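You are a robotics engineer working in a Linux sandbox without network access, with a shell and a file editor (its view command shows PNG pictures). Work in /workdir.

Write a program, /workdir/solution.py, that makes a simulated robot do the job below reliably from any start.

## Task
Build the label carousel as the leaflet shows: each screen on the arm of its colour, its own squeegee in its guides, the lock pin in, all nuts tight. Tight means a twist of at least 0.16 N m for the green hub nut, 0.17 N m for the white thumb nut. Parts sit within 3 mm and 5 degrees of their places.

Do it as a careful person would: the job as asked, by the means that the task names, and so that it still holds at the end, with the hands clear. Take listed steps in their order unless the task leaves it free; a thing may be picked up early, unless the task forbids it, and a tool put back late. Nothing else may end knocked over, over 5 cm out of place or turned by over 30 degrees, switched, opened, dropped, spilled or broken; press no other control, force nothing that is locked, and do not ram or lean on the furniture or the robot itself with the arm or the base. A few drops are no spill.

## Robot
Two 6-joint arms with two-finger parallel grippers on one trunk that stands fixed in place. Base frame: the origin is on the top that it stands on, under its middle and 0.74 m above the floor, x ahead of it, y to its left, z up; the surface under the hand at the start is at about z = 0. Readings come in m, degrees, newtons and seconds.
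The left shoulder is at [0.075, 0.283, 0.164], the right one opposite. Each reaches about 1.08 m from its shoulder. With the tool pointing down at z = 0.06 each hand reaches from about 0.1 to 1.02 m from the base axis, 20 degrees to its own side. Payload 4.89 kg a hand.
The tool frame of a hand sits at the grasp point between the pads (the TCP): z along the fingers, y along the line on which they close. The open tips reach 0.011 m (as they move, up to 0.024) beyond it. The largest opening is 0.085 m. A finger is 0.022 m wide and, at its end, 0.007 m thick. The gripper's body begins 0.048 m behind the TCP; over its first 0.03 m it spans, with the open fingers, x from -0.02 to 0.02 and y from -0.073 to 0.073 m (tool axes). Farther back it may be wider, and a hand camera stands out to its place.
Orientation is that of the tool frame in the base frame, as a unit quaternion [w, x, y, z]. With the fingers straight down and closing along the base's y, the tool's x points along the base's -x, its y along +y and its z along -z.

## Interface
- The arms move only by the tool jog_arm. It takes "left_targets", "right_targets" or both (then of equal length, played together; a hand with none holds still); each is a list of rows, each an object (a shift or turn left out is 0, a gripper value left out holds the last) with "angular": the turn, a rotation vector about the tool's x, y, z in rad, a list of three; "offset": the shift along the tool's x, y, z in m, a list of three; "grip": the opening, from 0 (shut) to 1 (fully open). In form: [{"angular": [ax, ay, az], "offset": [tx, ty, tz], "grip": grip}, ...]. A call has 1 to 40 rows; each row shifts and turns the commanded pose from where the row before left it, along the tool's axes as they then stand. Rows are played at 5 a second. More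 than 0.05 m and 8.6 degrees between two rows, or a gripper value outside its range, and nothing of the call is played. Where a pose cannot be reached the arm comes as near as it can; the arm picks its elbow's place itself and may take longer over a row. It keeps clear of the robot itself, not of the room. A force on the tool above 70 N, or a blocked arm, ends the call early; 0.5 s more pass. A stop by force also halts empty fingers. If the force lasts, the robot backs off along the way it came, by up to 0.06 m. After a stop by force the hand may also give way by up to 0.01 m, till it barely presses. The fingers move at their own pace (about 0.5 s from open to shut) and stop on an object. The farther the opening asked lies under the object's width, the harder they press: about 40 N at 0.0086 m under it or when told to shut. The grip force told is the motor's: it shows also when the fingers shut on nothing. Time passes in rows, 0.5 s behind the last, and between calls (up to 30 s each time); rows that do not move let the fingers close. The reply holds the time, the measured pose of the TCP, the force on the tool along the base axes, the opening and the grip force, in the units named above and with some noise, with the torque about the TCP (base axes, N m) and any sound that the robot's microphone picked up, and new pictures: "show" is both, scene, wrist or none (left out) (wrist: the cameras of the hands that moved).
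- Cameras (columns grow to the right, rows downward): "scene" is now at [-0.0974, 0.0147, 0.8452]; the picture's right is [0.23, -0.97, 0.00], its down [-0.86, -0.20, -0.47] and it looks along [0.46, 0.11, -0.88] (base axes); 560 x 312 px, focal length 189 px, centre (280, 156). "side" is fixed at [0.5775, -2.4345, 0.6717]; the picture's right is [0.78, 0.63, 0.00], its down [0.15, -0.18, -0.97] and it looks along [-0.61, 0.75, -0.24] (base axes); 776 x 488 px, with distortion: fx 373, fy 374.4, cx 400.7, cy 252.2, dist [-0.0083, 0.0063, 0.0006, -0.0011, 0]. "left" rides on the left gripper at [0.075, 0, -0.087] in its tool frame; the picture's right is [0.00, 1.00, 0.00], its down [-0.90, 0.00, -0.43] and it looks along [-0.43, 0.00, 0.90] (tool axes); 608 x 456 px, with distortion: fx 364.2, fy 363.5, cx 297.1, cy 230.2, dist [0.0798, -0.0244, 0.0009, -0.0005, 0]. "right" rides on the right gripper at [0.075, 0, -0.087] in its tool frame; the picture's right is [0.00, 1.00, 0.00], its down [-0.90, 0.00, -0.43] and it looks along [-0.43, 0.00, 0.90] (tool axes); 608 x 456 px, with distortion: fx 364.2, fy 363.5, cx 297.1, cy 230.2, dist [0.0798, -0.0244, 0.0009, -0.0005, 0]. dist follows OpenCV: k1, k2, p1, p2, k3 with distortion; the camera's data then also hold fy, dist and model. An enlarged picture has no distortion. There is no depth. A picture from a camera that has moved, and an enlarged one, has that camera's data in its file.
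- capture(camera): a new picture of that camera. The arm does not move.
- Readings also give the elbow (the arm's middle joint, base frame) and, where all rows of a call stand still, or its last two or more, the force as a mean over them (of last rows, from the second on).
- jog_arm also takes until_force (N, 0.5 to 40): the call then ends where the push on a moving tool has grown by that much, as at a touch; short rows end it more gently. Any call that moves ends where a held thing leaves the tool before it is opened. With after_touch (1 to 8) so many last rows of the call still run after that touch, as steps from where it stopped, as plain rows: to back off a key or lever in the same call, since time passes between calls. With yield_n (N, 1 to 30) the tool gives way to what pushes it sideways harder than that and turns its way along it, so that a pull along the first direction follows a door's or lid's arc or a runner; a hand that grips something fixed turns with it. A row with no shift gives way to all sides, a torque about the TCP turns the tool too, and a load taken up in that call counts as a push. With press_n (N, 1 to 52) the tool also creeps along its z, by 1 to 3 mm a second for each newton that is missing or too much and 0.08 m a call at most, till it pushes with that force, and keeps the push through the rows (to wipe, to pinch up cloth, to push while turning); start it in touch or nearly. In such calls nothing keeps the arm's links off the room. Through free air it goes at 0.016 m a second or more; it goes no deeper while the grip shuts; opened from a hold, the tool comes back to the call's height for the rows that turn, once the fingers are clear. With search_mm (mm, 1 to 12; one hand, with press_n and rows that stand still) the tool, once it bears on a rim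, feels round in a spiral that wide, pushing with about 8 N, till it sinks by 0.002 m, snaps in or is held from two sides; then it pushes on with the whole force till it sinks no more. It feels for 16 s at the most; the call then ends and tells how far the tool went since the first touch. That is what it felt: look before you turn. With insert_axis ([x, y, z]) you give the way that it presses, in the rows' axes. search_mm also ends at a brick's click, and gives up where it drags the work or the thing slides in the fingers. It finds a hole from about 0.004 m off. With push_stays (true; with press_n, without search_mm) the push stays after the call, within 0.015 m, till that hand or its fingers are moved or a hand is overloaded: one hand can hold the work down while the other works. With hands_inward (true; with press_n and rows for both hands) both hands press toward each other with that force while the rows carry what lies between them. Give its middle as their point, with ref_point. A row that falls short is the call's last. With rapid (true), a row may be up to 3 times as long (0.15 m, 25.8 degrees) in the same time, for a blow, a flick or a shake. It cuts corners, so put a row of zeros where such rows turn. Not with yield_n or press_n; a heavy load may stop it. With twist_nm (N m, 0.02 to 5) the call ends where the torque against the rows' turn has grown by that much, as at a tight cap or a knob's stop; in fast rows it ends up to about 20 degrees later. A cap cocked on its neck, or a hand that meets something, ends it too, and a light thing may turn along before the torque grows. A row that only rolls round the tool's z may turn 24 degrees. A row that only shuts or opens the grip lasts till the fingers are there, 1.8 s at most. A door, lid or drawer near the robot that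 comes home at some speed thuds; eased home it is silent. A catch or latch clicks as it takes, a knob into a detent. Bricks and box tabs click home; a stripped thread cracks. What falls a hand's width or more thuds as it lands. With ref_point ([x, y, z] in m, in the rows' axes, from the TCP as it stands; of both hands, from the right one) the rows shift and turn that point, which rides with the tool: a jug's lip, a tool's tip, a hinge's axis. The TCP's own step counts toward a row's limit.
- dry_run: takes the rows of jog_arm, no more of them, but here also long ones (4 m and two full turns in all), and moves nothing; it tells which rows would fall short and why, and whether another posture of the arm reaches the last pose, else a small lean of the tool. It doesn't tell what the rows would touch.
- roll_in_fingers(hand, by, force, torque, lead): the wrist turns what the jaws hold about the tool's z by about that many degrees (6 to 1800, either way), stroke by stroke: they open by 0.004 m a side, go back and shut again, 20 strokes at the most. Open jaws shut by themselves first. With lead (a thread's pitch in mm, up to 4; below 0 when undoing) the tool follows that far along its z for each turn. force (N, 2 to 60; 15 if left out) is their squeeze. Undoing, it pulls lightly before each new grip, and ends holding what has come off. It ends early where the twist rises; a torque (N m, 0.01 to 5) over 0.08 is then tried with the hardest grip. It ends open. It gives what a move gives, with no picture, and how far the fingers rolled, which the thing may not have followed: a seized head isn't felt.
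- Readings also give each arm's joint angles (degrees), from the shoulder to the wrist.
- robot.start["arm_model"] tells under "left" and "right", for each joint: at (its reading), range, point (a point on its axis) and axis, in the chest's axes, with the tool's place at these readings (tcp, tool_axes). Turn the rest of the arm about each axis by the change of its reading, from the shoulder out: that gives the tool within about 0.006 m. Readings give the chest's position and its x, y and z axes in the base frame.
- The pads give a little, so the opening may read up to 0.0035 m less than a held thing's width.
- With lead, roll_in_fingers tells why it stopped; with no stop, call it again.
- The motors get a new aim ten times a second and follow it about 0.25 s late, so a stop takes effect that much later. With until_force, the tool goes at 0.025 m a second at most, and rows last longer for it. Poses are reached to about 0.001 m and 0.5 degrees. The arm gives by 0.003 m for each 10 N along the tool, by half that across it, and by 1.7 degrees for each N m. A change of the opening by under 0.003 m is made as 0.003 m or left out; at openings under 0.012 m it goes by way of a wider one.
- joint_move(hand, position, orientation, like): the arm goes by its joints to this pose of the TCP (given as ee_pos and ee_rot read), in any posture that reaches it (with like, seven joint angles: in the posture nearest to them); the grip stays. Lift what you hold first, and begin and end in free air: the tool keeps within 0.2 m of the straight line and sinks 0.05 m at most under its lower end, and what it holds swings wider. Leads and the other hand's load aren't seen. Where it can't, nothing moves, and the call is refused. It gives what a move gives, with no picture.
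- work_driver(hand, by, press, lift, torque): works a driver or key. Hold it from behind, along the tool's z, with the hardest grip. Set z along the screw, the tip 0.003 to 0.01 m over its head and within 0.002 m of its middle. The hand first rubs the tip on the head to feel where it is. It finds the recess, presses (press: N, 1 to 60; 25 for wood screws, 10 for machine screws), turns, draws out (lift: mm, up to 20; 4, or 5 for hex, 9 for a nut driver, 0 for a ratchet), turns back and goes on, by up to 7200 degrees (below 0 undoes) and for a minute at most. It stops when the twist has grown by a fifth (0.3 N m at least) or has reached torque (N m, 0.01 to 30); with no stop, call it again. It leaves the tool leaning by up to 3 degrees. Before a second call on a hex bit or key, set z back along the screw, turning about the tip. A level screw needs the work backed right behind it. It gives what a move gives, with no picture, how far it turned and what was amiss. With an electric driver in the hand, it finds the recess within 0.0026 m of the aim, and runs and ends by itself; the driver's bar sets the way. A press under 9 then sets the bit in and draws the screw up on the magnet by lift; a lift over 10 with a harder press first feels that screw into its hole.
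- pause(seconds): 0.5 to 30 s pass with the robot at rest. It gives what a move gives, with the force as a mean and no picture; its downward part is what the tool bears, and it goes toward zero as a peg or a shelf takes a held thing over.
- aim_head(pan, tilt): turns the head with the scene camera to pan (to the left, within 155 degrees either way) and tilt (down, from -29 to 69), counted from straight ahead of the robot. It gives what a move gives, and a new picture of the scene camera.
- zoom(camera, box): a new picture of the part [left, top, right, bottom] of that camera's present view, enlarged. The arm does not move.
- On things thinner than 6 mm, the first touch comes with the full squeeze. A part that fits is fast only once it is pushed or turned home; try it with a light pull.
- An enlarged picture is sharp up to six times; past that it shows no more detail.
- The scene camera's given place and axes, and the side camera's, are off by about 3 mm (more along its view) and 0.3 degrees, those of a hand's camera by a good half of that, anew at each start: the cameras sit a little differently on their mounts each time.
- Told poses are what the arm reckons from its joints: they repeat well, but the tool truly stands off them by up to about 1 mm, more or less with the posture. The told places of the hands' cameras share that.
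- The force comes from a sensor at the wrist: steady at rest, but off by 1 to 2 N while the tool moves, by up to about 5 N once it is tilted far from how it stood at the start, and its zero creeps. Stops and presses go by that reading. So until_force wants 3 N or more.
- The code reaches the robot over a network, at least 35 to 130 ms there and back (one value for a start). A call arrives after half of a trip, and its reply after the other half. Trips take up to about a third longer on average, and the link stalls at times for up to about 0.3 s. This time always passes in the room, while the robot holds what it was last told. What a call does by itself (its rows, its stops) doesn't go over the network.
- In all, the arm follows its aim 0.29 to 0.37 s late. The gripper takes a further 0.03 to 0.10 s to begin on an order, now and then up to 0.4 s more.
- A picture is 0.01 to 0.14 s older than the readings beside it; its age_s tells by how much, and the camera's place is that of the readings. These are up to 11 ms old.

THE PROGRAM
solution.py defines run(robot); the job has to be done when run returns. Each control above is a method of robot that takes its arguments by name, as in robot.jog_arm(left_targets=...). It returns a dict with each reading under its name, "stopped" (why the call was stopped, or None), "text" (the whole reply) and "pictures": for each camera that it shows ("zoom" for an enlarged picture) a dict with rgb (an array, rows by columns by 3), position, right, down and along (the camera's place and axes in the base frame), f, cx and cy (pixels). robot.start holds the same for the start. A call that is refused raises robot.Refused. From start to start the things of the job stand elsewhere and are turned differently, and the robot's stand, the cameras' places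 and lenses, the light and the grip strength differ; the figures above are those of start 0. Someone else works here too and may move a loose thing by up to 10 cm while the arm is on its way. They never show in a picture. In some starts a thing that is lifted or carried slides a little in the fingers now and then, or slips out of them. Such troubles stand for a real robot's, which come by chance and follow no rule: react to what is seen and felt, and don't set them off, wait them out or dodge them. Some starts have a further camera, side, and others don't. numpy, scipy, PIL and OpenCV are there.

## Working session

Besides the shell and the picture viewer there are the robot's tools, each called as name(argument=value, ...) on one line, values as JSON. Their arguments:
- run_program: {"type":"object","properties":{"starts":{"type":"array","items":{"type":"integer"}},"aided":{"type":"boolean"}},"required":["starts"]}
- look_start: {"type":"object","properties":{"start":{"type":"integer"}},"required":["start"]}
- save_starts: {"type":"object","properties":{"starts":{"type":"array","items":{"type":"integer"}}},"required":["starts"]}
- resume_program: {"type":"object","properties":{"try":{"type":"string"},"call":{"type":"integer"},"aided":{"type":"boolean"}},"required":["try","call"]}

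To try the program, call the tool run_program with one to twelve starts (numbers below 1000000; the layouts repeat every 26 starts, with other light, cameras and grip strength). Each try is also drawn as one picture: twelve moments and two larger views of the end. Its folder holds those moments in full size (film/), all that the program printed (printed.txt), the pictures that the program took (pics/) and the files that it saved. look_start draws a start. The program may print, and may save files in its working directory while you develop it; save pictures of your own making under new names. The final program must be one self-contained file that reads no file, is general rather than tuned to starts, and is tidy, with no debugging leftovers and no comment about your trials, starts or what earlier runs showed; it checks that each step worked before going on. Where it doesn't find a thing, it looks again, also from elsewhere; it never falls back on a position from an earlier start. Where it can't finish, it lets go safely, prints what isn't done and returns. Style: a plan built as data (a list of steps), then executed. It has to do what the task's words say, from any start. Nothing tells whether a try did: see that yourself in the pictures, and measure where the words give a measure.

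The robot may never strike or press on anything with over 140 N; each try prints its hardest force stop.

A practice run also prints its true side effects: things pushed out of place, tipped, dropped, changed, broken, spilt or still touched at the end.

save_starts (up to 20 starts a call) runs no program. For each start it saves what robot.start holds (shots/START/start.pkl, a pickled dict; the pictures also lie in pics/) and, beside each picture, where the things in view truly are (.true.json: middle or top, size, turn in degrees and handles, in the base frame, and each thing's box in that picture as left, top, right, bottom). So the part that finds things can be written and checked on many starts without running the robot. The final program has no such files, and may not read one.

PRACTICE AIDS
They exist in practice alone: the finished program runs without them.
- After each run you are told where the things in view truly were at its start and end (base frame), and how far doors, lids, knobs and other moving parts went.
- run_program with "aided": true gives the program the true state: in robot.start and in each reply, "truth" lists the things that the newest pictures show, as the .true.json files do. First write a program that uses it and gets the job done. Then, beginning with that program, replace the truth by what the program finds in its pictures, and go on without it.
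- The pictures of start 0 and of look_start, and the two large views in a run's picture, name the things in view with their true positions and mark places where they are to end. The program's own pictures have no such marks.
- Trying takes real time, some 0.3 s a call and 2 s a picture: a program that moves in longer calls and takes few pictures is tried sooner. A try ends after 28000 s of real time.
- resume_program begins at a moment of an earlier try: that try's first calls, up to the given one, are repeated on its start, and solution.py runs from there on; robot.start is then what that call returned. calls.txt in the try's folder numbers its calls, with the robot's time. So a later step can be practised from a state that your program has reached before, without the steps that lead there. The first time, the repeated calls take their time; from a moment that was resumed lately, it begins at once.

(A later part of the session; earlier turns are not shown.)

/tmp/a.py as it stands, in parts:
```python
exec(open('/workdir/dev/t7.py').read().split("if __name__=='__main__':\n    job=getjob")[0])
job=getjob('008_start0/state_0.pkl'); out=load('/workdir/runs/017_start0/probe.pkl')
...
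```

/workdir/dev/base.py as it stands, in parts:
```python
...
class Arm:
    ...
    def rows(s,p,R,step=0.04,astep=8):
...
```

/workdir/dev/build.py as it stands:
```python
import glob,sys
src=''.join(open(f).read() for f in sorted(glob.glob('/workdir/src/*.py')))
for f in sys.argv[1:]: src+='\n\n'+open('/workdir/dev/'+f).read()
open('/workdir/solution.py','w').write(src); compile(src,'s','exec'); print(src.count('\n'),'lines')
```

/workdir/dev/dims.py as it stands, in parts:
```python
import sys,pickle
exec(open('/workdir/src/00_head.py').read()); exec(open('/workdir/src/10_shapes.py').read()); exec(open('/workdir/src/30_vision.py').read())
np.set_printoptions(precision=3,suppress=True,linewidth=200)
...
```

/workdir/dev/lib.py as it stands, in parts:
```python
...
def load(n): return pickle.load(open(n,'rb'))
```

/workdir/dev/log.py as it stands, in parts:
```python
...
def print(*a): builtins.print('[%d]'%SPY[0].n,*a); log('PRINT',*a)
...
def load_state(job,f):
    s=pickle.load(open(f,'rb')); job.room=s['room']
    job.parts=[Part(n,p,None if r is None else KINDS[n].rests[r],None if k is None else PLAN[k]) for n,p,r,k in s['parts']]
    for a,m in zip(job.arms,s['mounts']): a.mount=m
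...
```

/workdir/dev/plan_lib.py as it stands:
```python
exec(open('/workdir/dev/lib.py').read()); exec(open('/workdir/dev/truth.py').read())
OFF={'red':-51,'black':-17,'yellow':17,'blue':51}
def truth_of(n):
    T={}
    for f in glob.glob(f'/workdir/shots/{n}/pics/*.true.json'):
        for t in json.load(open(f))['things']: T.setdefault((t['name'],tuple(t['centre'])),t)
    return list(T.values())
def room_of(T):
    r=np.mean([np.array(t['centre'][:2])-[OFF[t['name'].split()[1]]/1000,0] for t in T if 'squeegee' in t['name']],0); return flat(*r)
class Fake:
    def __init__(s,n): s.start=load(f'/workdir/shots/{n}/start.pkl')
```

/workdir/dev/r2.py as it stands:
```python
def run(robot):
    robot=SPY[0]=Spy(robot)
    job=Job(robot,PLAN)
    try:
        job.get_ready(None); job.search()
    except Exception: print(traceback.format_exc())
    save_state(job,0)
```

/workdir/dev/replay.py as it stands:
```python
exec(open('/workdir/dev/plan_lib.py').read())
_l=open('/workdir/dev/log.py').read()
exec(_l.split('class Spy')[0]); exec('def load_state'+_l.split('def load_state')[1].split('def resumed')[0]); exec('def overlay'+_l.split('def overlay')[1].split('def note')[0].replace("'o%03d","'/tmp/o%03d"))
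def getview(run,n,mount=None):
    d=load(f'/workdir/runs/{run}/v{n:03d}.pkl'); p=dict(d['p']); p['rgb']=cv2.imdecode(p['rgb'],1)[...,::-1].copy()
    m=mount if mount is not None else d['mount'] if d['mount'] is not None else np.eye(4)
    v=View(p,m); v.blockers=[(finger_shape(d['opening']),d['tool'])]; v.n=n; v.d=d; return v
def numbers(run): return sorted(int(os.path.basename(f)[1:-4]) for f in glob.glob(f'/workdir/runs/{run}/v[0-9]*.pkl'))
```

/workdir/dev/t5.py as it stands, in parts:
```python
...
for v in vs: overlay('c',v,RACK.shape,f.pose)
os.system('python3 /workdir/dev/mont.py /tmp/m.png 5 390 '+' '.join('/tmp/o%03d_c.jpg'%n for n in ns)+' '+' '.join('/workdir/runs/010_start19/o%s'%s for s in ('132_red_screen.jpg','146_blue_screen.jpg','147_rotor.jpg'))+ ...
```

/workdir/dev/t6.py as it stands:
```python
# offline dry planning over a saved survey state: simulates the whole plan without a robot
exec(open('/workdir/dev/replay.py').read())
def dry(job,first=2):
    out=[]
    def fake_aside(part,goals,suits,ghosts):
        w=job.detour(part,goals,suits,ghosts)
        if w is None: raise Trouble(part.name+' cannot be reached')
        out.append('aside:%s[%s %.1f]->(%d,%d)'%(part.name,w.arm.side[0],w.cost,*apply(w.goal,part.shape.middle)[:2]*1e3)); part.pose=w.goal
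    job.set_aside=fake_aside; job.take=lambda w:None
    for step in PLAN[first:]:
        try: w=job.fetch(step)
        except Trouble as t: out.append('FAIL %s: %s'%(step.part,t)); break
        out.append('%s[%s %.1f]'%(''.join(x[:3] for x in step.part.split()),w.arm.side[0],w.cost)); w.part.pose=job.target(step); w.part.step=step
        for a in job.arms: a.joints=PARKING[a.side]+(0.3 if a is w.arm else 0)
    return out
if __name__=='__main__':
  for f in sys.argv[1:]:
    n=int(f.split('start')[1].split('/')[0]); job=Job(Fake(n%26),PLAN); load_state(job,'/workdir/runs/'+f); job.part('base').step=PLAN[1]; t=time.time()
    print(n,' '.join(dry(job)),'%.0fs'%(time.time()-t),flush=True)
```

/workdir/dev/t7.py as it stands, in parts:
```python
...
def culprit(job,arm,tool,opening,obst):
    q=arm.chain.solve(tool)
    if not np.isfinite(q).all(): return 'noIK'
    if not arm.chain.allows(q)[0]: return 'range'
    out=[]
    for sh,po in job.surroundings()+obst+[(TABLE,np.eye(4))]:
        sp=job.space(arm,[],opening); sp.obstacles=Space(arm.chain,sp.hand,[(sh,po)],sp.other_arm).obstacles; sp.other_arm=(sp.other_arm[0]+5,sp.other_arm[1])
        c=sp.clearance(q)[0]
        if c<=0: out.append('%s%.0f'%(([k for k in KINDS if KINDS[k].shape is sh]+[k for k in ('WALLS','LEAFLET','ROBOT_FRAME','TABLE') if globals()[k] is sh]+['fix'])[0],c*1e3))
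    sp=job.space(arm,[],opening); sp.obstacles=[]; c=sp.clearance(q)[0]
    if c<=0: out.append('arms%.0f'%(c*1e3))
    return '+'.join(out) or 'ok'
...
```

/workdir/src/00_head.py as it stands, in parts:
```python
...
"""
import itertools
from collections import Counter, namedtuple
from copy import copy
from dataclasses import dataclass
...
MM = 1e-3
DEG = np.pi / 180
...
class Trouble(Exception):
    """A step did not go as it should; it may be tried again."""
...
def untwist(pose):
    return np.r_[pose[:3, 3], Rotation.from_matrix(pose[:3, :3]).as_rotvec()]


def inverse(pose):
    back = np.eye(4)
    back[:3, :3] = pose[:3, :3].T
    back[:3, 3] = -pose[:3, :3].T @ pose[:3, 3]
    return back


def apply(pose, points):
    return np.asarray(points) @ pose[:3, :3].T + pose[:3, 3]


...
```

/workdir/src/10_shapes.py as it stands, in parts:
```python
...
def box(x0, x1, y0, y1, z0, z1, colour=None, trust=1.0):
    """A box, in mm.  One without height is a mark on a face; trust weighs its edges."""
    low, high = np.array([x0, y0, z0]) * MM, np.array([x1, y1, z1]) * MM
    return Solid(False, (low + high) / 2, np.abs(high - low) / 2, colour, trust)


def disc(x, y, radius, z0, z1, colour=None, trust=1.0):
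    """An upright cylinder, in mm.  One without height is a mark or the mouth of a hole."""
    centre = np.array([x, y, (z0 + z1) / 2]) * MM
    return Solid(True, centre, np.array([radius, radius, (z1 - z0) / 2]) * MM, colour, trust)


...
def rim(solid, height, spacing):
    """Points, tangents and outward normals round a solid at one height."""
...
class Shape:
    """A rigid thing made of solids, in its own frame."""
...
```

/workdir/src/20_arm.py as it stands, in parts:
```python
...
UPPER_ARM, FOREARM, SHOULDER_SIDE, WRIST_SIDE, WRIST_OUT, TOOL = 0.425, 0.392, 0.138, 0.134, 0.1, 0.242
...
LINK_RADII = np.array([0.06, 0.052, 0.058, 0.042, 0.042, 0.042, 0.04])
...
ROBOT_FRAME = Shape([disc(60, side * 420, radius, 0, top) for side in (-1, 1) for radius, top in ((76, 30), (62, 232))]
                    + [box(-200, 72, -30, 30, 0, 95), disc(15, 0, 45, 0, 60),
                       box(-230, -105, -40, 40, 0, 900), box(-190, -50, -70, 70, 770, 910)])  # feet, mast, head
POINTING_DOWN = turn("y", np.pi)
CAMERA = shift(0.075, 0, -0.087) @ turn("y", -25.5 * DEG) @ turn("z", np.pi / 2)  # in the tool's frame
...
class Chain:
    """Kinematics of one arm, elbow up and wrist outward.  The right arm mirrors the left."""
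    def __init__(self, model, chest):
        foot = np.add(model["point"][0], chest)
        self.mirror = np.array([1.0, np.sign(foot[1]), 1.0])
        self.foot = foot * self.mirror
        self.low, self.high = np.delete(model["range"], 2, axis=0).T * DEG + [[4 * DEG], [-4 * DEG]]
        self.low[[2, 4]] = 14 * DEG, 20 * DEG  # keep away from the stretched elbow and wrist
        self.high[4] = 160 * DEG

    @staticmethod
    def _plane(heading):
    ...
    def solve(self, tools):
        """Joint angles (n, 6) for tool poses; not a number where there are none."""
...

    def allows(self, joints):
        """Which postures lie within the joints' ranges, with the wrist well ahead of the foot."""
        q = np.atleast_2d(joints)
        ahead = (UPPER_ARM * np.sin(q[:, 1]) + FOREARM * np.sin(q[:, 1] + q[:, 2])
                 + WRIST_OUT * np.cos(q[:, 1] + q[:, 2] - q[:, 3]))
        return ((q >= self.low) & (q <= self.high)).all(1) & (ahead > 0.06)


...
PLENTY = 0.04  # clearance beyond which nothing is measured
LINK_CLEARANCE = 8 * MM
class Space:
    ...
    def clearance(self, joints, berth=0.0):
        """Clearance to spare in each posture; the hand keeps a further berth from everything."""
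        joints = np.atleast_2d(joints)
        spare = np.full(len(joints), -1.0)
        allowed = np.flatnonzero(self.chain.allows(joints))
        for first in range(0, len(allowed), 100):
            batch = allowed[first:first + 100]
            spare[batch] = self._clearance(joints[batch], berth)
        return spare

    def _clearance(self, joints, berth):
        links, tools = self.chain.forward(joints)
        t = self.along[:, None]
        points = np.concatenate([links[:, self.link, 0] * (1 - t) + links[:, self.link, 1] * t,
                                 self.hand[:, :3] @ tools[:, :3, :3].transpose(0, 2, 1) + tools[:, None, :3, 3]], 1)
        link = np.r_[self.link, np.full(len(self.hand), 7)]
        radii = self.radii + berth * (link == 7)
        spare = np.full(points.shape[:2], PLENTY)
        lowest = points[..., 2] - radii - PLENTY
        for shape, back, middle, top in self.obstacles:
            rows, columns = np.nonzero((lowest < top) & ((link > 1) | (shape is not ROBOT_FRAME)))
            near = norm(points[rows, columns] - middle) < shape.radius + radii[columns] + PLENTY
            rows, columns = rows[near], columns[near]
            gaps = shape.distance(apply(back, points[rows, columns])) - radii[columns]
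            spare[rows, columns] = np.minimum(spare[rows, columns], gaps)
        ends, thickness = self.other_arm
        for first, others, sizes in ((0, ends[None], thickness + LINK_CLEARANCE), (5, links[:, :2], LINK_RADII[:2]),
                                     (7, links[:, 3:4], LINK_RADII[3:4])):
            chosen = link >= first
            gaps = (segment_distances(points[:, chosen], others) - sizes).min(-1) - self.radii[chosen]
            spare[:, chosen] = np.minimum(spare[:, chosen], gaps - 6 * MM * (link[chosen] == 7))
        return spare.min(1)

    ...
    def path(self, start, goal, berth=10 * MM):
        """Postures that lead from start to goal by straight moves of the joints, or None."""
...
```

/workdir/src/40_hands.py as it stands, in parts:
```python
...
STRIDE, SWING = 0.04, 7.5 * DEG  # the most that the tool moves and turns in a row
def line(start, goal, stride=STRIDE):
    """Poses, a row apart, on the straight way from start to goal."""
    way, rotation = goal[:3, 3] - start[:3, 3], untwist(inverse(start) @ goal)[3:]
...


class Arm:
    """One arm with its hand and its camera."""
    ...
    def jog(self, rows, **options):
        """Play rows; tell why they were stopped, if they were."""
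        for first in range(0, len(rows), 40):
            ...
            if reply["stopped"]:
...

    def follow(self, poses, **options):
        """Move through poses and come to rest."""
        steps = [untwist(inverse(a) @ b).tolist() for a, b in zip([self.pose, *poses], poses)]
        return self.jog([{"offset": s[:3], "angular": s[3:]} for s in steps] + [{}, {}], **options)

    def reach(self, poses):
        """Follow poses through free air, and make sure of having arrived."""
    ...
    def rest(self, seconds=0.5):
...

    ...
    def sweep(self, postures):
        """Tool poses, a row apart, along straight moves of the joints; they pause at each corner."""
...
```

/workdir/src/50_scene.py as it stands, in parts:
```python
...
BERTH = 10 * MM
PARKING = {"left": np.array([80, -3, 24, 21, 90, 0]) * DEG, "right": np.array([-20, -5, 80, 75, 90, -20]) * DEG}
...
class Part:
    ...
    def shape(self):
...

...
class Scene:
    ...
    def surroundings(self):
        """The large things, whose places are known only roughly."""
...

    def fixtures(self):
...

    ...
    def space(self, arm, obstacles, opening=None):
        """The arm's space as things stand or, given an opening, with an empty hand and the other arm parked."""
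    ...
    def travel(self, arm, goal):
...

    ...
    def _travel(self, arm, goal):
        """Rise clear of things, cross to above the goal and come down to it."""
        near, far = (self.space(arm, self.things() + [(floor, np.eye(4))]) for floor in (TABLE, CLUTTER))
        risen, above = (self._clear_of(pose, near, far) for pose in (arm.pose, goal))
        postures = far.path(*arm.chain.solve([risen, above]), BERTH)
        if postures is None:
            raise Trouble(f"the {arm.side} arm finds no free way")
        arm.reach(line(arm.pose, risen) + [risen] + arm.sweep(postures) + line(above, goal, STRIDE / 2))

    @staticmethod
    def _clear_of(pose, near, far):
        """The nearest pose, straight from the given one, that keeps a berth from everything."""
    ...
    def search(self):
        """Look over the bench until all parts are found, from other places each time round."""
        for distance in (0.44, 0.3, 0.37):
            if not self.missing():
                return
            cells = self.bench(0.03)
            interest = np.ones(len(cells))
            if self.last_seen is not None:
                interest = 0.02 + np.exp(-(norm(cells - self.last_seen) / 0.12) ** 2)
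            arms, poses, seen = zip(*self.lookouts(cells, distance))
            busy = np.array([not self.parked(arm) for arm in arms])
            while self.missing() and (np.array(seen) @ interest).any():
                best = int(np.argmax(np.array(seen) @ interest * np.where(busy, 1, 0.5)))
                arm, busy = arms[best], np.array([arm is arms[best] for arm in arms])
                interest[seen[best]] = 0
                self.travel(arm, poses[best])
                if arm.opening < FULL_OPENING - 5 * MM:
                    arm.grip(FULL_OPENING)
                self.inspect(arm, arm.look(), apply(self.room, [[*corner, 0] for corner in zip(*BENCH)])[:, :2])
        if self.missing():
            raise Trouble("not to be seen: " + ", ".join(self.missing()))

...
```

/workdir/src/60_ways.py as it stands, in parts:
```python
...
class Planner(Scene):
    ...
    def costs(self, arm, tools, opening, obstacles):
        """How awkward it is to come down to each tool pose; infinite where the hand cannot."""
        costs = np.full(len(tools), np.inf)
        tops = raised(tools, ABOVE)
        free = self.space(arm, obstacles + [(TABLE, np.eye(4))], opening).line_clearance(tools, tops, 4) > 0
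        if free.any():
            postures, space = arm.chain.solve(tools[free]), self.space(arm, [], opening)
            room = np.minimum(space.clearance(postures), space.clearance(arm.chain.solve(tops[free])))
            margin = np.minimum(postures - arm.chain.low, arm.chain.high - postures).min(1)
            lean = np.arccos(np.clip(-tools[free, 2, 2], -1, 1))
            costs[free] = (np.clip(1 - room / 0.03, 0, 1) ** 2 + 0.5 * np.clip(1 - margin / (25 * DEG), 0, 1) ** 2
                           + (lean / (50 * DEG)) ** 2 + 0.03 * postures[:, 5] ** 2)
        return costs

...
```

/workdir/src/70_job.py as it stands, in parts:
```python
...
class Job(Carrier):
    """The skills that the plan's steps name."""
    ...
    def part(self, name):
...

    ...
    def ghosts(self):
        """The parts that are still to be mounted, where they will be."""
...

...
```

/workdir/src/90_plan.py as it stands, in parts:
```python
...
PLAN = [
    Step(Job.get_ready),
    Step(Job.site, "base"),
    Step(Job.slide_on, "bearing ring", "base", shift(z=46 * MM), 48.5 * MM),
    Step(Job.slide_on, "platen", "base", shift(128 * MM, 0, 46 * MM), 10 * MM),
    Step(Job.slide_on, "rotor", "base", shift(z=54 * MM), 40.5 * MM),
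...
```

```bash
cd /workdir; python - <<'E'
def sub(p,old,new):
    s=open(p).read(); assert s.count(old)==1,(p,old[:60],s.count(old)); open(p,'w').write(s.replace(old,new))
sub('src/00_head.py','import itertools\n','import itertools\nimport re\n')
a='src/20_arm.py'
sub(a,'''                    + [box(-200, 72, -30, 30, 0, 95), disc(15, 0, 45, 0, 60),
                       box(-230, -105, -40, 40, 0, 900), box(-190, -50, -70, 70, 770, 910)])  # feet, mast, head
''','''                    + [box(-200, 105, -65, 65, 0, 140), box(-230, -55, -90, 90, 0, 910)])  # feet, trunk and mast
''')
sub(a,'''        self.high[4] = 160 * DEG
''','''        self.high[4] = 160 * DEG
        self.refused = []  # postures that the robot has said it cannot take
''')
sub(a,'''    def allows(self, joints):
        """Which postures lie within the joints' ranges, with the wrist well ahead of the foot."""
        q = np.atleast_2d(joints)
        ahead = (UPPER_ARM * np.sin(q[:, 1]) + FOREARM * np.sin(q[:, 1] + q[:, 2])
                 + WRIST_OUT * np.cos(q[:, 1] + q[:, 2] - q[:, 3]))
        return ((q >= self.low) & (q <= self.high)).all(1) & (ahead > 0.06)
''','''    def margin(self, joints):
        """By what angle postures lie within the joints' ranges, with the wrist well ahead of the foot."""
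        q = np.atleast_2d(joints)
        ahead = (UPPER_ARM * np.sin(q[:, 1]) + FOREARM * np.sin(q[:, 1] + q[:, 2])
                 + WRIST_OUT * np.cos(q[:, 1] + q[:, 2] - q[:, 3]))
        refused = [np.abs((q - posture) * [1, 1, 1, 0.6, 0.6, 0.2]).max(1) - 5 * DEG for posture in self.refused]
        return np.column_stack([q - self.low, self.high - q, (ahead - 0.06) / UPPER_ARM, *refused]).min(1)
''')
sub(a,'''        spare = np.full(len(joints), -1.0)
        allowed = np.flatnonzero(self.chain.allows(joints))
        for first in range(0, len(allowed), 100):
            batch = allowed[first:first + 100]
            spare[batch] = self._clearance(joints[batch], berth)
        return spare
''','''        spare = np.nan_to_num(self.chain.margin(joints) * UPPER_ARM, nan=-1.0)
        allowed = np.flatnonzero(spare > -PLENTY)
        for first in range(0, len(allowed), 100):
            batch = allowed[first:first + 100]
            spare[batch] = np.minimum(spare[batch], self._clearance(joints[batch], berth))
        return spare
''')
sub(a,'''        for first, others, sizes in ((0, ends[None], thickness + LINK_CLEARANCE), (5, links[:, :2], LINK_RADII[:2]),
                                     (7, links[:, 3:4], LINK_RADII[3:4])):
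''','''        for first, others, sizes in ((0, ends[None], thickness + 35 * MM), (5, links[:, :2], LINK_RADII[:2] + 15 * MM),
                                     (7, links[:, 3:4], LINK_RADII[3:4])):
''')
h='src/40_hands.py'
sub(h,'''    def follow(self, poses, **options):
        """Move through poses and come to rest."""
        steps = [untwist(inverse(a) @ b).tolist() for a, b in zip([self.pose, *poses], poses)]
        return self.jog([{"offset": s[:3], "angular": s[3:]} for s in steps] + [{}, {}], **options)
''','''    def rows(self, poses):
        steps = [untwist(inverse(a) @ b).tolist() for a, b in zip([self.pose, *poses], poses)]
        return [{"offset": step[:3], "angular": step[3:]} for step in steps]

    def follow(self, poses, **options):
        """Move through poses and come to rest."""
        return self.jog(self.rows(poses) + [{}, {}], **options)

    def accepts(self, poses):
        """Ask the robot whether it can follow poses, and remember where it cannot."""
        poses = poses[::-(len(poses) // 40 + 1)][::-1]
        try:
            text = self.robot.dry_run(**{f"{self.side}_targets": self.rows(poses)})["text"]
        except self.robot.Refused:  # too long a way to be asked about
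            return True
        short = re.search(r"fall short: row (\\d+(, \\d+)*)", text)
        if short:
            self.chain.refused += [*self.chain.solve([poses[int(row) - 1] for row in short[1].split(", ")[:6]])]
        return not short
''')
s='src/50_scene.py'
sub(s,'''        risen, above = (self._clear_of(pose, near, far) for pose in (arm.pose, goal))
        postures = far.path(*arm.chain.solve([risen, above]), BERTH)
        if postures is None:
            raise Trouble(f"the {arm.side} arm finds no free way")
        arm.reach(line(arm.pose, risen) + [risen] + arm.sweep(postures) + line(above, goal, STRIDE / 2))
''','''        for _ in range(6):
            risen, above = (self._clear_of(pose, near, far) for pose in (arm.pose, goal))
            postures = far.path(*arm.chain.solve([risen, above]), BERTH)
            if postures is None:
                break
            poses = line(arm.pose, risen) + [risen] + arm.sweep(postures) + line(above, goal, STRIDE / 2)
            if arm.accepts(poses):
                return arm.reach(poses)
        raise Trouble(f"the {arm.side} arm finds no free way")
''')
sub(s,'''                self.travel(arm, poses[best])
                if arm.opening''','''                try:
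                    self.travel(arm, poses[best])
                except Trouble:
                    continue
                if arm.opening''')
sub('src/60_ways.py','margin = np.minimum(postures - arm.chain.low, arm.chain.high - postures).min(1)','margin = arm.chain.margin(postures)')
sub('dev/t7.py',"not arm.chain.allows(q)[0]","arm.chain.margin(q)[0]<0")
E
python /tmp/a.py 2>&1 | grep -v "^   [rl] cl-\|^   [rl] cl0" | cut -c1-150; python - <<'E'
exec(open('/workdir/dev/t7.py').read().split("if __name__=='__main__':\n    job=getjob")[0])
for n in range(26):
    job=Job(Fake(n),PLAN); job.room=room_of(truth_of(n)); r=[]
    for a in job.arms:
        r.append((job.space(a,[],0.085).clearance(PARKING[a.side],BERTH)[0]*1e3).round()); r.append((job.space(a,[]).clearance(a.joints)[0]*1e3).round())
    print(n,(job.room[:2,3]*1e3).round(),r,end=' | ')
E
```

```text
body 90 [-193.98  -79.74  -63.68  -30.87  -11.9    -3.76   14.3 ]
   r cl14 frame 14 link7 obj4 at [ 91.  55. 155.] | frame 14 other 72 self 97 tcp [ 54.  24. 175.]
   l cl4 frame 4 link7 obj5 at [-23.  66. 343.] | frame 4 other 177 self 109 tcp [ 25.  24. 232.]
   r cl3 self 24 link7 obj0 at [ -96. -347.  163.] | frame 62 other 403 self 24 tcp [ -36. -318.  124.]
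   r cl3 self 24 link7 obj0 at [   8. -313.  240.] | frame 55 other 361 self 24 tcp [  -9. -265.  245.]
   r cl2 frame 2 link7 obj5 at [-32.  82. 376.] | frame 2 other 59 self 126 tcp [-35.  72. 276.]
   r cl2 self 23 link7 obj0 at [ 103. -270.  206.] | frame 65 other 394 self 23 tcp [ 143. -300.  217.]
   r cl1 self 19 link5 obj1 at [ 111. -290.  293.] | frame 19 other 390 self 19 tcp [ 346. -280.  165.]
   l cl1 frame 1 link7 obj5 at [-26.  10. 312.] | frame 1 other 201 self 94 tcp [ 56.  61. 227.]
other arm 262 [-163.08 -137.3  -116.22  -68.01  -41.06  -25.9     6.4 ]
   r cl6 frame 26 link7 obj5 at [-13. 101. 313.] | frame 26 other 33 self 101 tcp [ 52.  87. 263.]
   r cl6 other 33 link6 obj1 at [ 76. 143. 514.] | frame 53 other 33 self 92 tcp [ 95.  58. 267.]
free paths, my min clearance [-155.01  -90.53  -73.1   -41.81  -13.16]
0 [500. -19.] [np.float64(40.0), np.float64(40.0), np.float64(21.0), np.float64(40.0)] | 1 [450. -69.] [np.float64(40.0), np.float64(40.0), np.float64(21.0), np.float64(40.0)] | 2 [500. 181.] [np.float64(40.0), np.float64(40.0), np.float64(21.0), np.float64(29.0)] | 3 [500. -19.] [np.float64(40.0), np.float64(40.0), np.float64(21.0), np.float64(40.0)] | 4 [500. -19.] [np.float64(40.0), np.float64(40.0), np.float64(21.0), np.float64(18.0)] | 5 [500. -19.] [np.float64(40.0), np.float64(40.0), np.float64(21.0), np.float64(31.0)] | 6 [500. -69.] [np.float64(40.0), np.float64(40.0), np.float64(21.0), np.float64(40.0)] | 7 [500.  81.] [np.float64(40.0), np.float64(40.0), np.float64(21.0), np.float64(28.0)] | 8 [500. 181.] [np.float64(40.0), np.float64(40.0), np.float64(21.0), np.float64(28.0)] | 9 [500. -69.] [np.float64(40.0), np.float64(40.0), np.float64(21.0), np.float64(32.0)] | 10 [500. 181.] [np.float64(40.0), np.float64(40.0), np.float64(21.0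), np.float64(40.0)] | 11 [500.  81.] [np.float64(40.0), np.float64(40.0), np.float64(21.0), np.float64(40.0)] | 12 [500. -19.] [np.float64(40.0), np.float64(40.0), np.float64(21.0), np.float64(40.0)] | 13 [450. -69.] [np.float64(40.0), np.float64(40.0), np.float64(21.0), np.float64(40.0)] | 14 [450. -69.] [np.float64(40.0), np.float64(40.0), np.float64(21.0), np.float64(22.0)] | 15 [500.  81.] [np.float64(40.0), np.float64(40.0), np.float64(21.0), np.float64(40.0)] | 16 [500.  31.] [np.float64(40.0), np.float64(40.0), np.float64(21.0), np.float64(26.0)] | 17 [450. 131.] [np.float64(40.0), np.float64(40.0), np.float64(21.0), np.float64(-2.0)] | 18 [500. 281.] [np.float64(40.0), np.float64(40.0), np.float64(21.0), np.float64(1.0)] | 19 [500. 281.] [np.float64(40.0), np.float64(40.0), np.float64(21.0), np.float64(12.0)] | 20 [500.  81.] [np.float64(40.0), np.float64(40.0), np.float64(21.0), np.float64(17.0)] | 21 [500. 181.] [np.float64(40.0), np.float64(40.0), np.float64(21.0), np.float64(35.0)] | 22 [500. -19.] [np.float64(40.0), np.float64(40.0), np.float64(21.0), np.float64(40.0)] | 23 [500. -19.] [np.float64(40.0), np.float64(40.0), np.float64(21.0), np.float64(40.0)] | 24 [500.  31.] [np.float64(40.0), np.float64(40.0), np.float64(21.0), np.float64(40.0)] | 25 [500. 281.] [np.float64(40.0), np.float64(40.0), np.float64(21.0), np.float64(18.0)] | 
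```

```bash
cd /workdir; python dev/build.py log.py r2.py; (python dev/t6.py 008_start0/state_0.pkl $(for n in 1 2 4 6 8 13 14 17 18; do echo 010_start$n/state_0.pkl; done) > /tmp/d1.txt 2>&1 &  python dev/t6.py 010_start19/state_0.pkl $(for n in 29 31 33 35 36 37 38 41 42; do echo 016_start$n/state_1.pkl; done) > /tmp/d2.txt 2>&1; wait); cat /tmp/d1.txt /tmp/d2.txt | sed 's/\(yel\|red\|blu\|bla\)squ/\1q/g; s/thunut/tn/g' | cut -c1-520
```

```text
1828 lines
0 bearin[r 0.0] pla[r 0.0] rot[r 0.5] col[r 0.0] aside:lock pin[l 3.0]->(289,-19) locpin[r 1.6] hubnut[r 0.1] aside:red screen[r 0.2]->(209,-59) yelscr[r 0.1] redscr[r 0.0] bluscr[r 0.3] blascr[r 0.2] tn[r 0.0] tn[r 0.0] tn[r 0.0] aside:thumb nut[r 1.9]->(289,100) tn[r 0.0] yelq[r 0.0] redq[r 0.0] bluq[r 0.1] blaq[l 0.5] 104s
1 bearin[l 0.1] pla[r 0.3] rot[r 0.2] col[r 1.1] aside:lock pin[r 3.5]->(239,-69) locpin[r 1.6] hubnut[r 0.0] yelscr[r 0.1] aside:black screen[r 0.2]->(199,-29) aside:thumb nut[l 0.0]->(479,50) redscr[r 0.3] bluscr[r 1.0] blascr[r 0.1] tn[r 0.0] tn[r 0.0] tn[r 0.1] tn[r 1.5] yelq[r 0.0] redq[r 0.1] bluq[r 0.1] blaq[r 0.1] 118s
2 FAIL bearing ring: lock pin cannot be reached 7s
4 bearin[r 0.0] pla[r 0.9] rot[r 0.5] col[r 0.0] locpin[r 2.2] hubnut[r 0.7] yelscr[r 0.1] redscr[r 0.2] aside:thumb nut[l 0.5]->(169,141) bluscr[r 0.2] blascr[r 0.2] tn[r 0.0] tn[r 0.0] tn[r 0.0] tn[r 0.1] yelq[r 0.0] redq[r 0.0] bluq[r 0.1] blaq[l 0.6] 78s
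6 bearin[r 0.1] pla[r 0.4] rot[r 0.6] col[r 0.1] locpin[r 1.8] hubnut[r 0.0] yelscr[r 0.2] redscr[r 1.4] bluscr[r 1.0] aside:thumb nut[r 0.7]->(370,11) blascr[r 0.0] tn[r 0.0] FAIL thumb nut: thumb nut cannot be reached 70s
8 bearin[l 0.1] pla[l 0.5] rot[l 0.0] col[l 0.0] locpin[r 2.2] aside:hub nut[r 0.2]->(290,141) hubnut[l 0.3] yelscr[l 0.2] redscr[l 0.4] bluscr[l 0.1] blascr[l 0.7] tn[l 0.2] tn[l 0.6] aside:thumb nut[l 0.9]->(250,142) tn[l 0.1] aside:thumb nut[r 0.5]->(250,142) tn[l 0.1] yelq[r 0.4] redq[r 0.0] bluq[l 0.3] blaq[l 0.1] 56s
13 bearin[r 0.3] pla[r 0.1] rot[r 0.8] col[r 0.3] locpin[r 1.6] hubnut[r 0.8] yelscr[r 0.3] redscr[r 1.4] bluscr[r 1.5] aside:thumb nut[r 0.4]->(399,51) blascr[r 0.0] tn[r 0.1] FAIL thumb nut: thumb nut cannot be reached 54s
14 bearin[r 0.0] FAIL platen: black screen cannot be reached 4s
17 FAIL bearing ring: lock pin cannot be reached 2s
18 FAIL bearing ring: bearing ring cannot be reached 2s
19 bearin[l 0.4] FAIL platen: platen cannot be reached 10s
29 bearin[r 0.0] pla[r 0.0] rot[r 0.5] col[r 0.5] aside:lock pin[r 2.1]->(289,-18) locpin[r 1.6] hubnut[r 0.0] yelscr[r 0.1] aside:thumb nut[r 0.1]->(369,-18) redscr[r 0.1] bluscr[r 0.2] blascr[r 0.2] tn[r 0.0] tn[r 0.0] tn[r 0.1] aside:thumb nut[r 0.7]->(289,101) tn[r 0.0] yelq[r 0.0] redq[r 0.0] bluq[r 0.1] blaq[l 0.5] 106s
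31 bearin[r 0.0] FAIL platen: platen cannot be reached 10s
33 bearin[r 0.0] pla[r 0.1] rot[l 0.3] col[l 0.0] locpin[l 2.6] hubnut[r 0.2] yelscr[r 0.2] redscr[l 1.9] bluscr[l 0.2] blascr[l 0.3] tn[l 0.1] tn[r 0.2] aside:thumb nut[r 0.2]->(289,81) tn[l 0.2] aside:thumb nut[r 0.3]->(289,81) tn[l 0.0] yelq[r 0.2] redq[r 0.0] bluq[l 0.3] blaq[l 0.1] 72s
35 FAIL bearing ring: lock pin cannot be reached 3s
36 bearin[l 0.1] pla[l 0.5] aside:lock pin[l 1.9]->(169,140) rot[l 0.1] col[l 0.0] locpin[r 1.8] hubnut[l 0.5] yelscr[l 0.3] redscr[l 0.4] bluscr[l 0.0] aside:black screen[r 0.8]->(209,140) blascr[l 0.3] tn[l 0.8] tn[l 0.9] aside:thumb nut[r 0.2]->(249,140) tn[l 0.1] FAIL thumb nut: thumb nut cannot be reached 80s
37 bearin[r 0.0] FAIL platen: red screen cannot be reached 10s
38 bearin[r 0.1] pla[r 1.4] aside:lock pin[r 1.6]->(208,-20) rot[r 0.5] col[r 0.0] locpin[r 1.6] hubnut[r 0.1] yelscr[r 0.2] redscr[r 0.2] aside:thumb nut[l 0.0]->(208,-20) bluscr[r 0.3] blascr[r 0.2] tn[r 0.0] tn[r 0.0] tn[r 0.0] tn[r 0.2] yelq[r 0.0] redq[r 0.0] bluq[r 0.1] blaq[l 0.5] 96s
41 bearin[r 0.8] FAIL platen: platen cannot be reached 7s
Traceback (most recent call last):
  File "/workdir/src/40_hands.py", line 54, in accepts
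    text = self.robot.dry_run(**{f"{self.side}_targets": self.rows(poses)})["text"]
           ^^^^^^^^^^^^^^^^^^
AttributeError: 'Fake' object has no attribute 'dry_run'

During handling of the above exception, another exception occurred:

Traceback (most recent call last):
  File "/workdir/dev/t6.py", line 19, in <module>
    print(n,' '.join(dry(job)),'%.0fs'%(time.time()-t),flush=True)
                     ~~~^^^^^
  File "/workdir/dev/t6.py", line 11, in dry
    try: w=job.fetch(step)
           ~~~~~~~~~^^^^^^
  File "/workdir/src/70_job.py", line 60, in fetch
    self.search()
    ~~~~~~~~~~~^^
  File "/workdir/src/50_scene.py", line 233, in search
    self.travel(arm, poses[best])
    ~~~~~~~~~~~^^^^^^^^^^^^^^^^^^
  File "/workdir/src/50_scene.py", line 105, in travel
    self.use(arm)
    ~~~~~~~~^^^^^
  File "/workdir/src/50_scene.py", line 102, in use
    self.park(self.other(arm))
    ~~~~~~~~~^^^^^^^^^^^^^^^^^
  File "/workdir/src/50_scene.py", line 97, in park
    self._travel(arm, arm.chain.forward(PARKING[arm.side])[1][0])
    ~~~~~~~~~~~~^^^^^^^^^^^^^^^^^^^^^^^^^^^^^^^^^^^^^^^^^^^^^^^^^
  File "/workdir/src/50_scene.py", line 125, in _travel
    if arm.accepts(poses):
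       ~~~~~~~~~~~^^^^^^^
  File "/workdir/src/40_hands.py", line 55, in accepts
    except self.robot.Refused:  # too long a way to be asked about
           ^^^^^^^^^^^^^^^^^^
AttributeError: 'Fake' object has no attribute 'Refused'
```

run_program(starts=[46,47,48,49,50,51])

```text
start 46: the program ran to its end; ended at 127 s after 65 calls; force stops 0; side effects: none; picture: runs/018_start46/film.png
truly, at the start (base frame, m): carousel base middle [0.326, 0.376, 0.047], turned -89.0 degrees; white platen middle [0.357, 0.149, 0.006], turned -173.0 degrees; brass bearing ring middle [0.656, 0.067, 0.004], turned -17.0 degrees; four-armed rotor middle [0.396, 0.595, 0.017], turned -92.0 degrees; white collar middle [0.456, 0.229, 0.004], turned -173.0 degrees; yellow screen middle [0.539, 0.343, 0.014], turned 0.0 degrees; small yellow squeegee middle [0.517, 0.081, 0.033], turned -90.0 degrees; red screen middle [0.2, 0.551, 0.014], turned -44.0 degrees; small red squeegee middle [0.449, 0.081, 0.033], turned -90.0 degrees; blue screen middle [0.532, 0.51, 0.014], turned 176.0 degrees; small blue squeegee middle [0.551, 0.081, 0.033], turned -90.0 degrees; black screen middle [0.232, 0.225, 0.014], turned -13.0 degrees; small black squeegee middle [0.483, 0.081, 0.033], turned -90.0 degrees; orange lock pin middle [0.564, 0.191, 0.007], turned 70.0 degrees; green hub nut middle [0.136, 0.197, 0.008], turned -64.0 degrees; white thumb nut middle [0.076, 0.102, 0.008], turned -17.0 degrees
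truly, at the end (base frame, m): carousel base middle [0.326, 0.376, 0.047], turned -89.0 degrees; white platen middle [0.357, 0.149, 0.006], turned -173.0 degrees; brass bearing ring middle [0.656, 0.067, 0.004], turned -17.0 degrees; four-armed rotor middle [0.396, 0.595, 0.017], turned -92.0 degrees; white collar middle [0.456, 0.229, 0.004], turned -173.0 degrees; yellow screen middle [0.539, 0.343, 0.014], turned 0.0 degrees; small yellow squeegee middle [0.517, 0.081, 0.033], turned -90.0 degrees; red screen middle [0.2, 0.551, 0.014], turned -44.0 degrees; small red squeegee middle [0.449, 0.081, 0.033], turned -90.0 degrees; blue screen middle [0.532, 0.51, 0.014], turned 176.0 degrees; small blue squeegee middle [0.551, 0.081, 0.033], turned -90.0 degrees; black screen middle [0.232, 0.225, 0.014], turned -13.0 degrees; small black squeegee middle [0.483, 0.081, 0.033], turned -90.0 degrees; orange lock pin middle [0.564, 0.191, 0.007], turned 70.0 degrees; green hub nut middle [0.136, 0.197, 0.008], turned -64.0 degrees; white thumb nut middle [0.076, 0.102, 0.008], turned -17.0 degrees

start 47: the program ran to its end; ended at 146 s after 71 calls; force stops 0; side effects: none; picture: runs/018_start47/film.png
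truly, at the start (base frame, m): carousel base middle [0.317, 0.464, 0.047], turned -92.0 degrees; white platen middle [0.339, 0.326, 0.006], turned -114.0 degrees; brass bearing ring middle [0.544, 0.476, 0.004], turned -51.0 degrees; four-armed rotor middle [0.4, 0.698, 0.017], turned -90.0 degrees; white collar middle [0.076, 0.233, 0.004], turned -110.0 degrees; yellow screen middle [0.525, 0.317, 0.014], turned 0.0 degrees; small yellow squeegee middle [0.517, 0.181, 0.033], turned -90.0 degrees; red screen middle [0.177, 0.644, 0.014], turned 141.0 degrees; small red squeegee middle [0.449, 0.181, 0.033], turned -90.0 degrees; blue screen middle [0.529, 0.593, 0.014], turned -180.0 degrees; small blue squeegee middle [0.551, 0.181, 0.033], turned -90.0 degrees; black screen middle [0.188, 0.289, 0.014], turned -88.0 degrees; small black squeegee middle [0.483, 0.181, 0.033], turned -90.0 degrees; green hub nut middle [0.667, 0.188, 0.008], turned -45.0 degrees; white thumb nut middle [0.283, 0.206, 0.008], turned 95.0 degrees; white thumb nut middle [0.54, 0.085, 0.008], turned 47.0 degrees
truly, at the end (base frame, m): carousel base middle [0.317, 0.464, 0.047], turned -92.0 degrees; white platen middle [0.339, 0.326, 0.006], turned -114.0 degrees; brass bearing ring middle [0.544, 0.476, 0.004], turned -51.0 degrees; four-armed rotor middle [0.4, 0.698, 0.017], turned -90.0 degrees; white collar middle [0.076, 0.233, 0.004], turned -110.0 degrees; yellow screen middle [0.525, 0.317, 0.014], turned 0.0 degrees; small yellow squeegee middle [0.517, 0.181, 0.033], turned -90.0 degrees; red screen middle [0.177, 0.644, 0.014], turned 141.0 degrees; small red squeegee middle [0.449, 0.181, 0.033], turned -90.0 degrees; blue screen middle [0.529, 0.593, 0.014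], turned -180.0 degrees; small blue squeegee middle [0.551, 0.181, 0.033], turned -90.0 degrees; black screen middle [0.188, 0.289, 0.014], turned -88.0 degrees; small black squeegee middle [0.483, 0.181, 0.033], turned -90.0 degrees; green hub nut middle [0.667, 0.188, 0.008], turned -45.0 degrees; white thumb nut middle [0.283, 0.206, 0.008], turned 95.0 degrees; white thumb nut middle [0.54, 0.085, 0.008], turned 47.0 degrees

start 48: the program ran to its end; ended at 137 s after 65 calls; force stops 0; side effects: none; picture: runs/018_start48/film.png
truly, at the start (base frame, m): carousel base middle [0.308, 0.267, 0.047], turned -94.0 degrees; white platen middle [0.395, 0.097, 0.006], turned 102.0 degrees; brass bearing ring middle [0.164, 0.091, 0.004], turned 168.0 degrees; four-armed rotor middle [0.4, 0.498, 0.017], turned -90.0 degrees; white collar middle [0.237, 0.009, 0.004], turned 80.0 degrees; yellow screen middle [0.53, 0.13, 0.014], turned -1.0 degrees; small yellow squeegee middle [0.517, -0.019, 0.033], turned -90.0 degrees; red screen middle [0.229, 0.458, 0.014], turned 156.0 degrees; small red squeegee middle [0.449, -0.019, 0.033], turned -90.0 degrees; blue screen middle [0.525, 0.403, 0.014], turned 180.0 degrees; small blue squeegee middle [0.551, -0.019, 0.033], turned -90.0 degrees; black screen middle [0.275, 0.117, 0.014], turned 0.0 degrees; small black squeegee middle [0.483, -0.019, 0.033], turned -90.0 degrees; orange lock pin middle [0.531, 0.301, 0.007], turned 76.0 degrees; green hub nut middle [0.322, -0.012, 0.008], turned -99.0 degrees; white thumb nut middle [0.024, 0.109, 0.008], turned 105.0 degrees
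truly, at the end (base frame, m): carousel base middle [0.308, 0.267, 0.047], turned -94.0 degrees; white platen middle [0.395, 0.097, 0.006], turned 102.0 degrees; brass bearing ring middle [0.164, 0.091, 0.004], turned 168.0 degrees; four-armed rotor middle [0.4, 0.498, 0.017], turned -90.0 degrees; white collar middle [0.237, 0.009, 0.004], turned 80.0 degrees; yellow screen middle [0.53, 0.13, 0.014], turned -1.0 degrees; small yellow squeegee middle [0.517, -0.019, 0.033], turned -90.0 degrees; red screen middle [0.229, 0.458, 0.014], turned 156.0 degrees; small red squeegee middle [0.449, -0.019, 0.033], turned -90.0 degrees; blue screen middle [0.525, 0.403, 0.014], turned 180.0 degrees; small blue squeegee middle [0.551, -0.019, 0.033], turned -90.0 degrees; black screen middle [0.275, 0.117, 0.014], turned 0.0 degrees; small black squeegee middle [0.483, -0.019, 0.033], turned -90.0 degrees; orange lock pin middle [0.531, 0.301, 0.007], turned 76.0 degrees; green hub nut middle [0.322, -0.012, 0.008], turned -99.0 degrees; white thumb nut middle [0.024, 0.109, 0.008], turned 105.0 degrees

start 49: the program ran to its end; ended at 126 s after 67 calls; force stops 0; side effects: none; picture: runs/018_start49/film.png
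truly, at the start (base frame, m): carousel base middle [0.339, 0.26, 0.047], turned -90.0 degrees; white platen middle [0.407, 0.137, 0.006], turned -81.0 degrees; brass bearing ring middle [0.634, -0.02, 0.004], turned -12.0 degrees; four-armed rotor middle [0.224, 0.482, 0.017], turned -161.0 degrees; white collar middle [0.216, -0.122, 0.004], turned 98.0 degrees; yellow screen middle [0.527, 0.169, 0.014], turned -10.0 degrees; small yellow squeegee middle [0.517, -0.019, 0.033], turned -90.0 degrees; red screen middle [0.118, 0.26, 0.014], turned 10.0 degrees; small red squeegee middle [0.449, -0.019, 0.033], turned -90.0 degrees; blue screen middle [0.498, 0.482, 0.014], turned -143.0 degrees; small blue squeegee middle [0.551, -0.019, 0.033], turned -90.0 degrees; black screen middle [0.285, 0.091, 0.014], turned 5.0 degrees; small black squeegee middle [0.483, -0.019, 0.033], turned -90.0 degrees; orange lock pin middle [0.499, 0.305, 0.007], turned 72.0 degrees; green hub nut middle [0.149, -0.088, 0.008], turned 7.0 degrees; white thumb nut middle [0.257, -0.033, 0.008], turned 5.0 degrees
truly, at the end (base frame, m): carousel base middle [0.339, 0.26, 0.047], turned -90.0 degrees; white platen middle [0.407, 0.137, 0.006], turned -81.0 degrees; brass bearing ring middle [0.634, -0.02, 0.004], turned -12.0 degrees; four-armed rotor middle [0.224, 0.482, 0.017], turned -161.0 degrees; white collar middle [0.216, -0.122, 0.004], turned 98.0 degrees; yellow screen middle [0.527, 0.169, 0.014], turned -10.0 degrees; small yellow squeegee middle [0.517, -0.019, 0.033], turned -90.0 degrees; red screen middle [0.118, 0.26, 0.014], turned 10.0 degrees; small red squeegee middle [0.449, -0.019, 0.033], turned -90.0 degrees; blue screen middle [0.498, 0.482, 0.014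], turned -143.0 degrees; small blue squeegee middle [0.551, -0.019, 0.033], turned -90.0 degrees; black screen middle [0.285, 0.091, 0.014], turned 5.0 degrees; small black squeegee middle [0.483, -0.019, 0.033], turned -90.0 degrees; orange lock pin middle [0.499, 0.305, 0.007], turned 72.0 degrees; green hub nut middle [0.149, -0.088, 0.008], turned 7.0 degrees; white thumb nut middle [0.257, -0.033, 0.008], turned 5.0 degrees

start 50: the program ran to its end; ended at 136 s after 69 calls; force stops 0; side effects: none; picture: runs/018_start50/film.png
truly, at the start (base frame, m): carousel base middle [0.339, 0.31, 0.047], turned -90.0 degrees; white platen middle [0.116, 0.285, 0.006], turned -48.0 degrees; brass bearing ring middle [0.38, 0.205, 0.004], turned 143.0 degrees; four-armed rotor middle [0.4, 0.548, 0.017], turned -90.0 degrees; white collar middle [0.199, 0.064, 0.004], turned 5.0 degrees; yellow screen middle [0.525, 0.172, 0.014], turned -4.0 degrees; small yellow squeegee middle [0.517, 0.031, 0.033], turned -90.0 degrees; red screen middle [0.238, 0.482, 0.014], turned -180.0 degrees; small red squeegee middle [0.449, 0.031, 0.033], turned -90.0 degrees; blue screen middle [0.525, 0.453, 0.014], turned 180.0 degrees; small blue squeegee middle [0.551, 0.031, 0.033], turned -90.0 degrees; black screen middle [0.275, 0.167, 0.014], turned 0.0 degrees; small black squeegee middle [0.483, 0.031, 0.033], turned -90.0 degrees; orange lock pin middle [0.44, 0.128, 0.007], turned 103.0 degrees; green hub nut middle [0.57, -0.088, 0.008], turned 30.0 degrees; white thumb nut middle [0.243, 0.024, 0.008], turned -16.0 degrees
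truly, at the end (base frame, m): carousel base middle [0.339, 0.31, 0.047], turned -90.0 degrees; white platen middle [0.116, 0.285, 0.006], turned -48.0 degrees; brass bearing ring middle [0.38, 0.205, 0.004], turned 143.0 degrees; four-armed rotor middle [0.4, 0.548, 0.017], turned -90.0 degrees; white collar middle [0.199, 0.064, 0.004], turned 5.0 degrees; yellow screen middle [0.525, 0.172, 0.014], turned -4.0 degrees; small yellow squeegee middle [0.517, 0.031, 0.033], turned -90.0 degrees; red screen middle [0.238, 0.482, 0.014], turned -180.0 degrees; small red squeegee middle [0.449, 0.031, 0.033], turned -90.0 degrees; blue screen middle [0.525, 0.453, 0.014], turned 180.0 degrees; small blue squeegee middle [0.551, 0.031, 0.033], turned -90.0 degrees; black screen middle [0.275, 0.167, 0.014], turned 0.0 degrees; small black squeegee middle [0.483, 0.031, 0.033], turned -90.0 degrees; green hub nut middle [0.57, -0.088, 0.008], turned 30.0 degrees; white thumb nut middle [0.243, 0.024, 0.008], turned -16.0 degrees; white thumb nut middle [0.381, 0.082, 0.008], turned -77.0 degrees

start 51: the program ran to its end; ended at 149 s after 74 calls; force stops 0; side effects: none; picture: runs/018_start51/film.png
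truly, at the start (base frame, m): carousel base middle [0.339, 0.56, 0.047], turned -90.0 degrees; white platen middle [0.403, 0.458, 0.006], turned -81.0 degrees; four-armed rotor middle [0.366, 0.804, 0.017], turned 83.0 degrees; yellow screen middle [0.528, 0.431, 0.014], turned 1.0 degrees; small yellow squeegee middle [0.517, 0.281, 0.033], turned -90.0 degrees; red screen middle [0.146, 0.686, 0.014], turned -90.0 degrees; small red squeegee middle [0.449, 0.281, 0.033], turned -90.0 degrees; blue screen middle [0.517, 0.605, 0.014], turned 175.0 degrees; small blue squeegee middle [0.551, 0.281, 0.033], turned -90.0 degrees; black screen middle [0.281, 0.395, 0.014], turned -3.0 degrees; small black squeegee middle [0.483, 0.281, 0.033], turned -90.0 degrees; orange lock pin middle [0.153, 0.576, 0.007], turned -153.0 degrees; green hub nut middle [0.375, 0.375, 0.008], turned -139.0 degrees; white thumb nut middle [0.171, 0.43, 0.008], turned -37.0 degrees; white thumb nut middle [0.617, 0.228, 0.008], turned 60.0 degrees; exposure tube middle [0.415, 0.096, 0.02], turned -90.0 degrees
truly, at the end (base frame, m): carousel base middle [0.339, 0.56, 0.047], turned -90.0 degrees; white platen middle [0.403, 0.458, 0.006], turned -81.0 degrees; four-armed rotor middle [0.366, 0.804, 0.017], turned 83.0 degrees; yellow screen middle [0.528, 0.431, 0.014], turned 1.0 degrees; small yellow squeegee middle [0.517, 0.281, 0.033], turned -90.0 degrees; red screen middle [0.146, 0.686, 0.014], turned -90.0 degrees; small red squeegee middle [0.449, 0.281, 0.033], turned -90.0 degrees; blue screen middle [0.517, 0.605, 0.014], turned 175.0 degrees; small blue squeegee middle [0.551, 0.281, 0.033], turned -90.0 degrees; black screen middle [0.281, 0.395, 0.014], turned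 -3.0 degrees; small black squeegee middle [0.483, 0.281, 0.033], turned -90.0 degrees; orange lock pin middle [0.153, 0.576, 0.007], turned -153.0 degrees; green hub nut middle [0.375, 0.375, 0.008], turned -139.0 degrees; white thumb nut middle [0.171, 0.43, 0.008], turned -37.0 degrees
```

```bash
cd /workdir; mkdir -p dev/states; python - <<'E'
import shutil,pickle,glob
m={0:'008_start0/state_0'}
for n in (1,2,4,6,8,13,14,17,18,19): m[n]='010_start%d/state_0'%n
for n in (29,31,33,35,36,37,38,41,42): m[n%26]='016_start%d/state_1'%n
for n in range(46,52): m[n%26]='018_start%d/state_0'%n
for k,v in sorted(m.items()):
    s=pickle.load(open('runs/%s.pkl'%v,'rb')); print(k,len(s['parts']),end='; '); shutil.copy('runs/%s.pkl'%v,'dev/states/%d.pkl'%k)
E
cat > dev/map.py <<'E'
exec(open('/workdir/dev/replay.py').read())
def layout(n):
    job=Job(Fake(n),PLAN); load_state(job,'/workdir/dev/states/%d.pkl'%n); job.part('base').step=PLAN[1]; return job
COL=dict(white=(255,255,255),metal=(170,170,170),slate=(110,100,100),black=(20,20,20),yellow=(0,220,240),red=(30,30,220),blue=(220,100,30),green=(40,190,40),orange=(0,120,255),wood=(120,180,215),brass=(30,170,200),dark=(0,0,0))
def draw(job,S=0.62,ghosts=True):
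    im=np.full((int(850*S),int(900*S),3),(70,85,70),np.uint8); o=job.room[:2,3]
    def px(p): return np.c_[(o[1]+0.65-p[:,1])*1e3*S,(o[0]+0.28-p[:,0])*1e3*S].astype(np.int32)
    def put(shape,pose,default,fill=True):
        for s in shape.solids:
            if s.half[2]==0 and not s.colour: continue
            p=np.vstack([rim(s,s.centre[2]+k*s.half[2],0.003)[0] for k in (-1,1)]); h=cv2.convexHull(px(apply(pose,p)))
            cv2.fillConvexPoly(im,h,COL.get(s.colour,default)) if fill else cv2.polylines(im,[h],True,default,1)
    for sh,po in job.surroundings(): put(sh,po,(150,110,150),False)
    for sh,po in job.fixtures(): put(sh,po,(150,110,150))
    for p in job.parts: put(p.shape,p.pose,(140,140,140))
    if ghosts:
        for sh,po in job.ghosts():
            if sh.radius>0.06: put(Shape(sh.solids[:2]),po,(255,200,120),False)
    return im
if __name__=='__main__':
    ims=[]
    for n in map(int,sys.argv[1:]): im=draw(layout(n)); cv2.putText(im,str(n),(8,28),0,0.9,(255,255,255),2); ims.append(im)
    while len(ims)%3: ims.append(ims[0]*0)
    cv2.imwrite('/tmp/m.png',np.vstack([np.hstack(ims[i:i+3]) for i in range(0,len(ims),3)]))
E
python dev/map.py 2 5 6 9 10 11 13 14 15; cp /tmp/m.png /tmp/m1.png; python dev/map.py 17 18 19 20 21 22 23 24 25
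```

```text
0 19; 1 19; 2 19; 3 19; 4 19; 5 19; 6 19; 7 19; 8 19; 9 19; 10 19; 11 19; 12 19; 13 19; 14 19; 15 19; 16 18; 17 19; 18 19; 19 19; 20 19; 21 19; 22 19; 23 19; 24 19; 25 19; 
```

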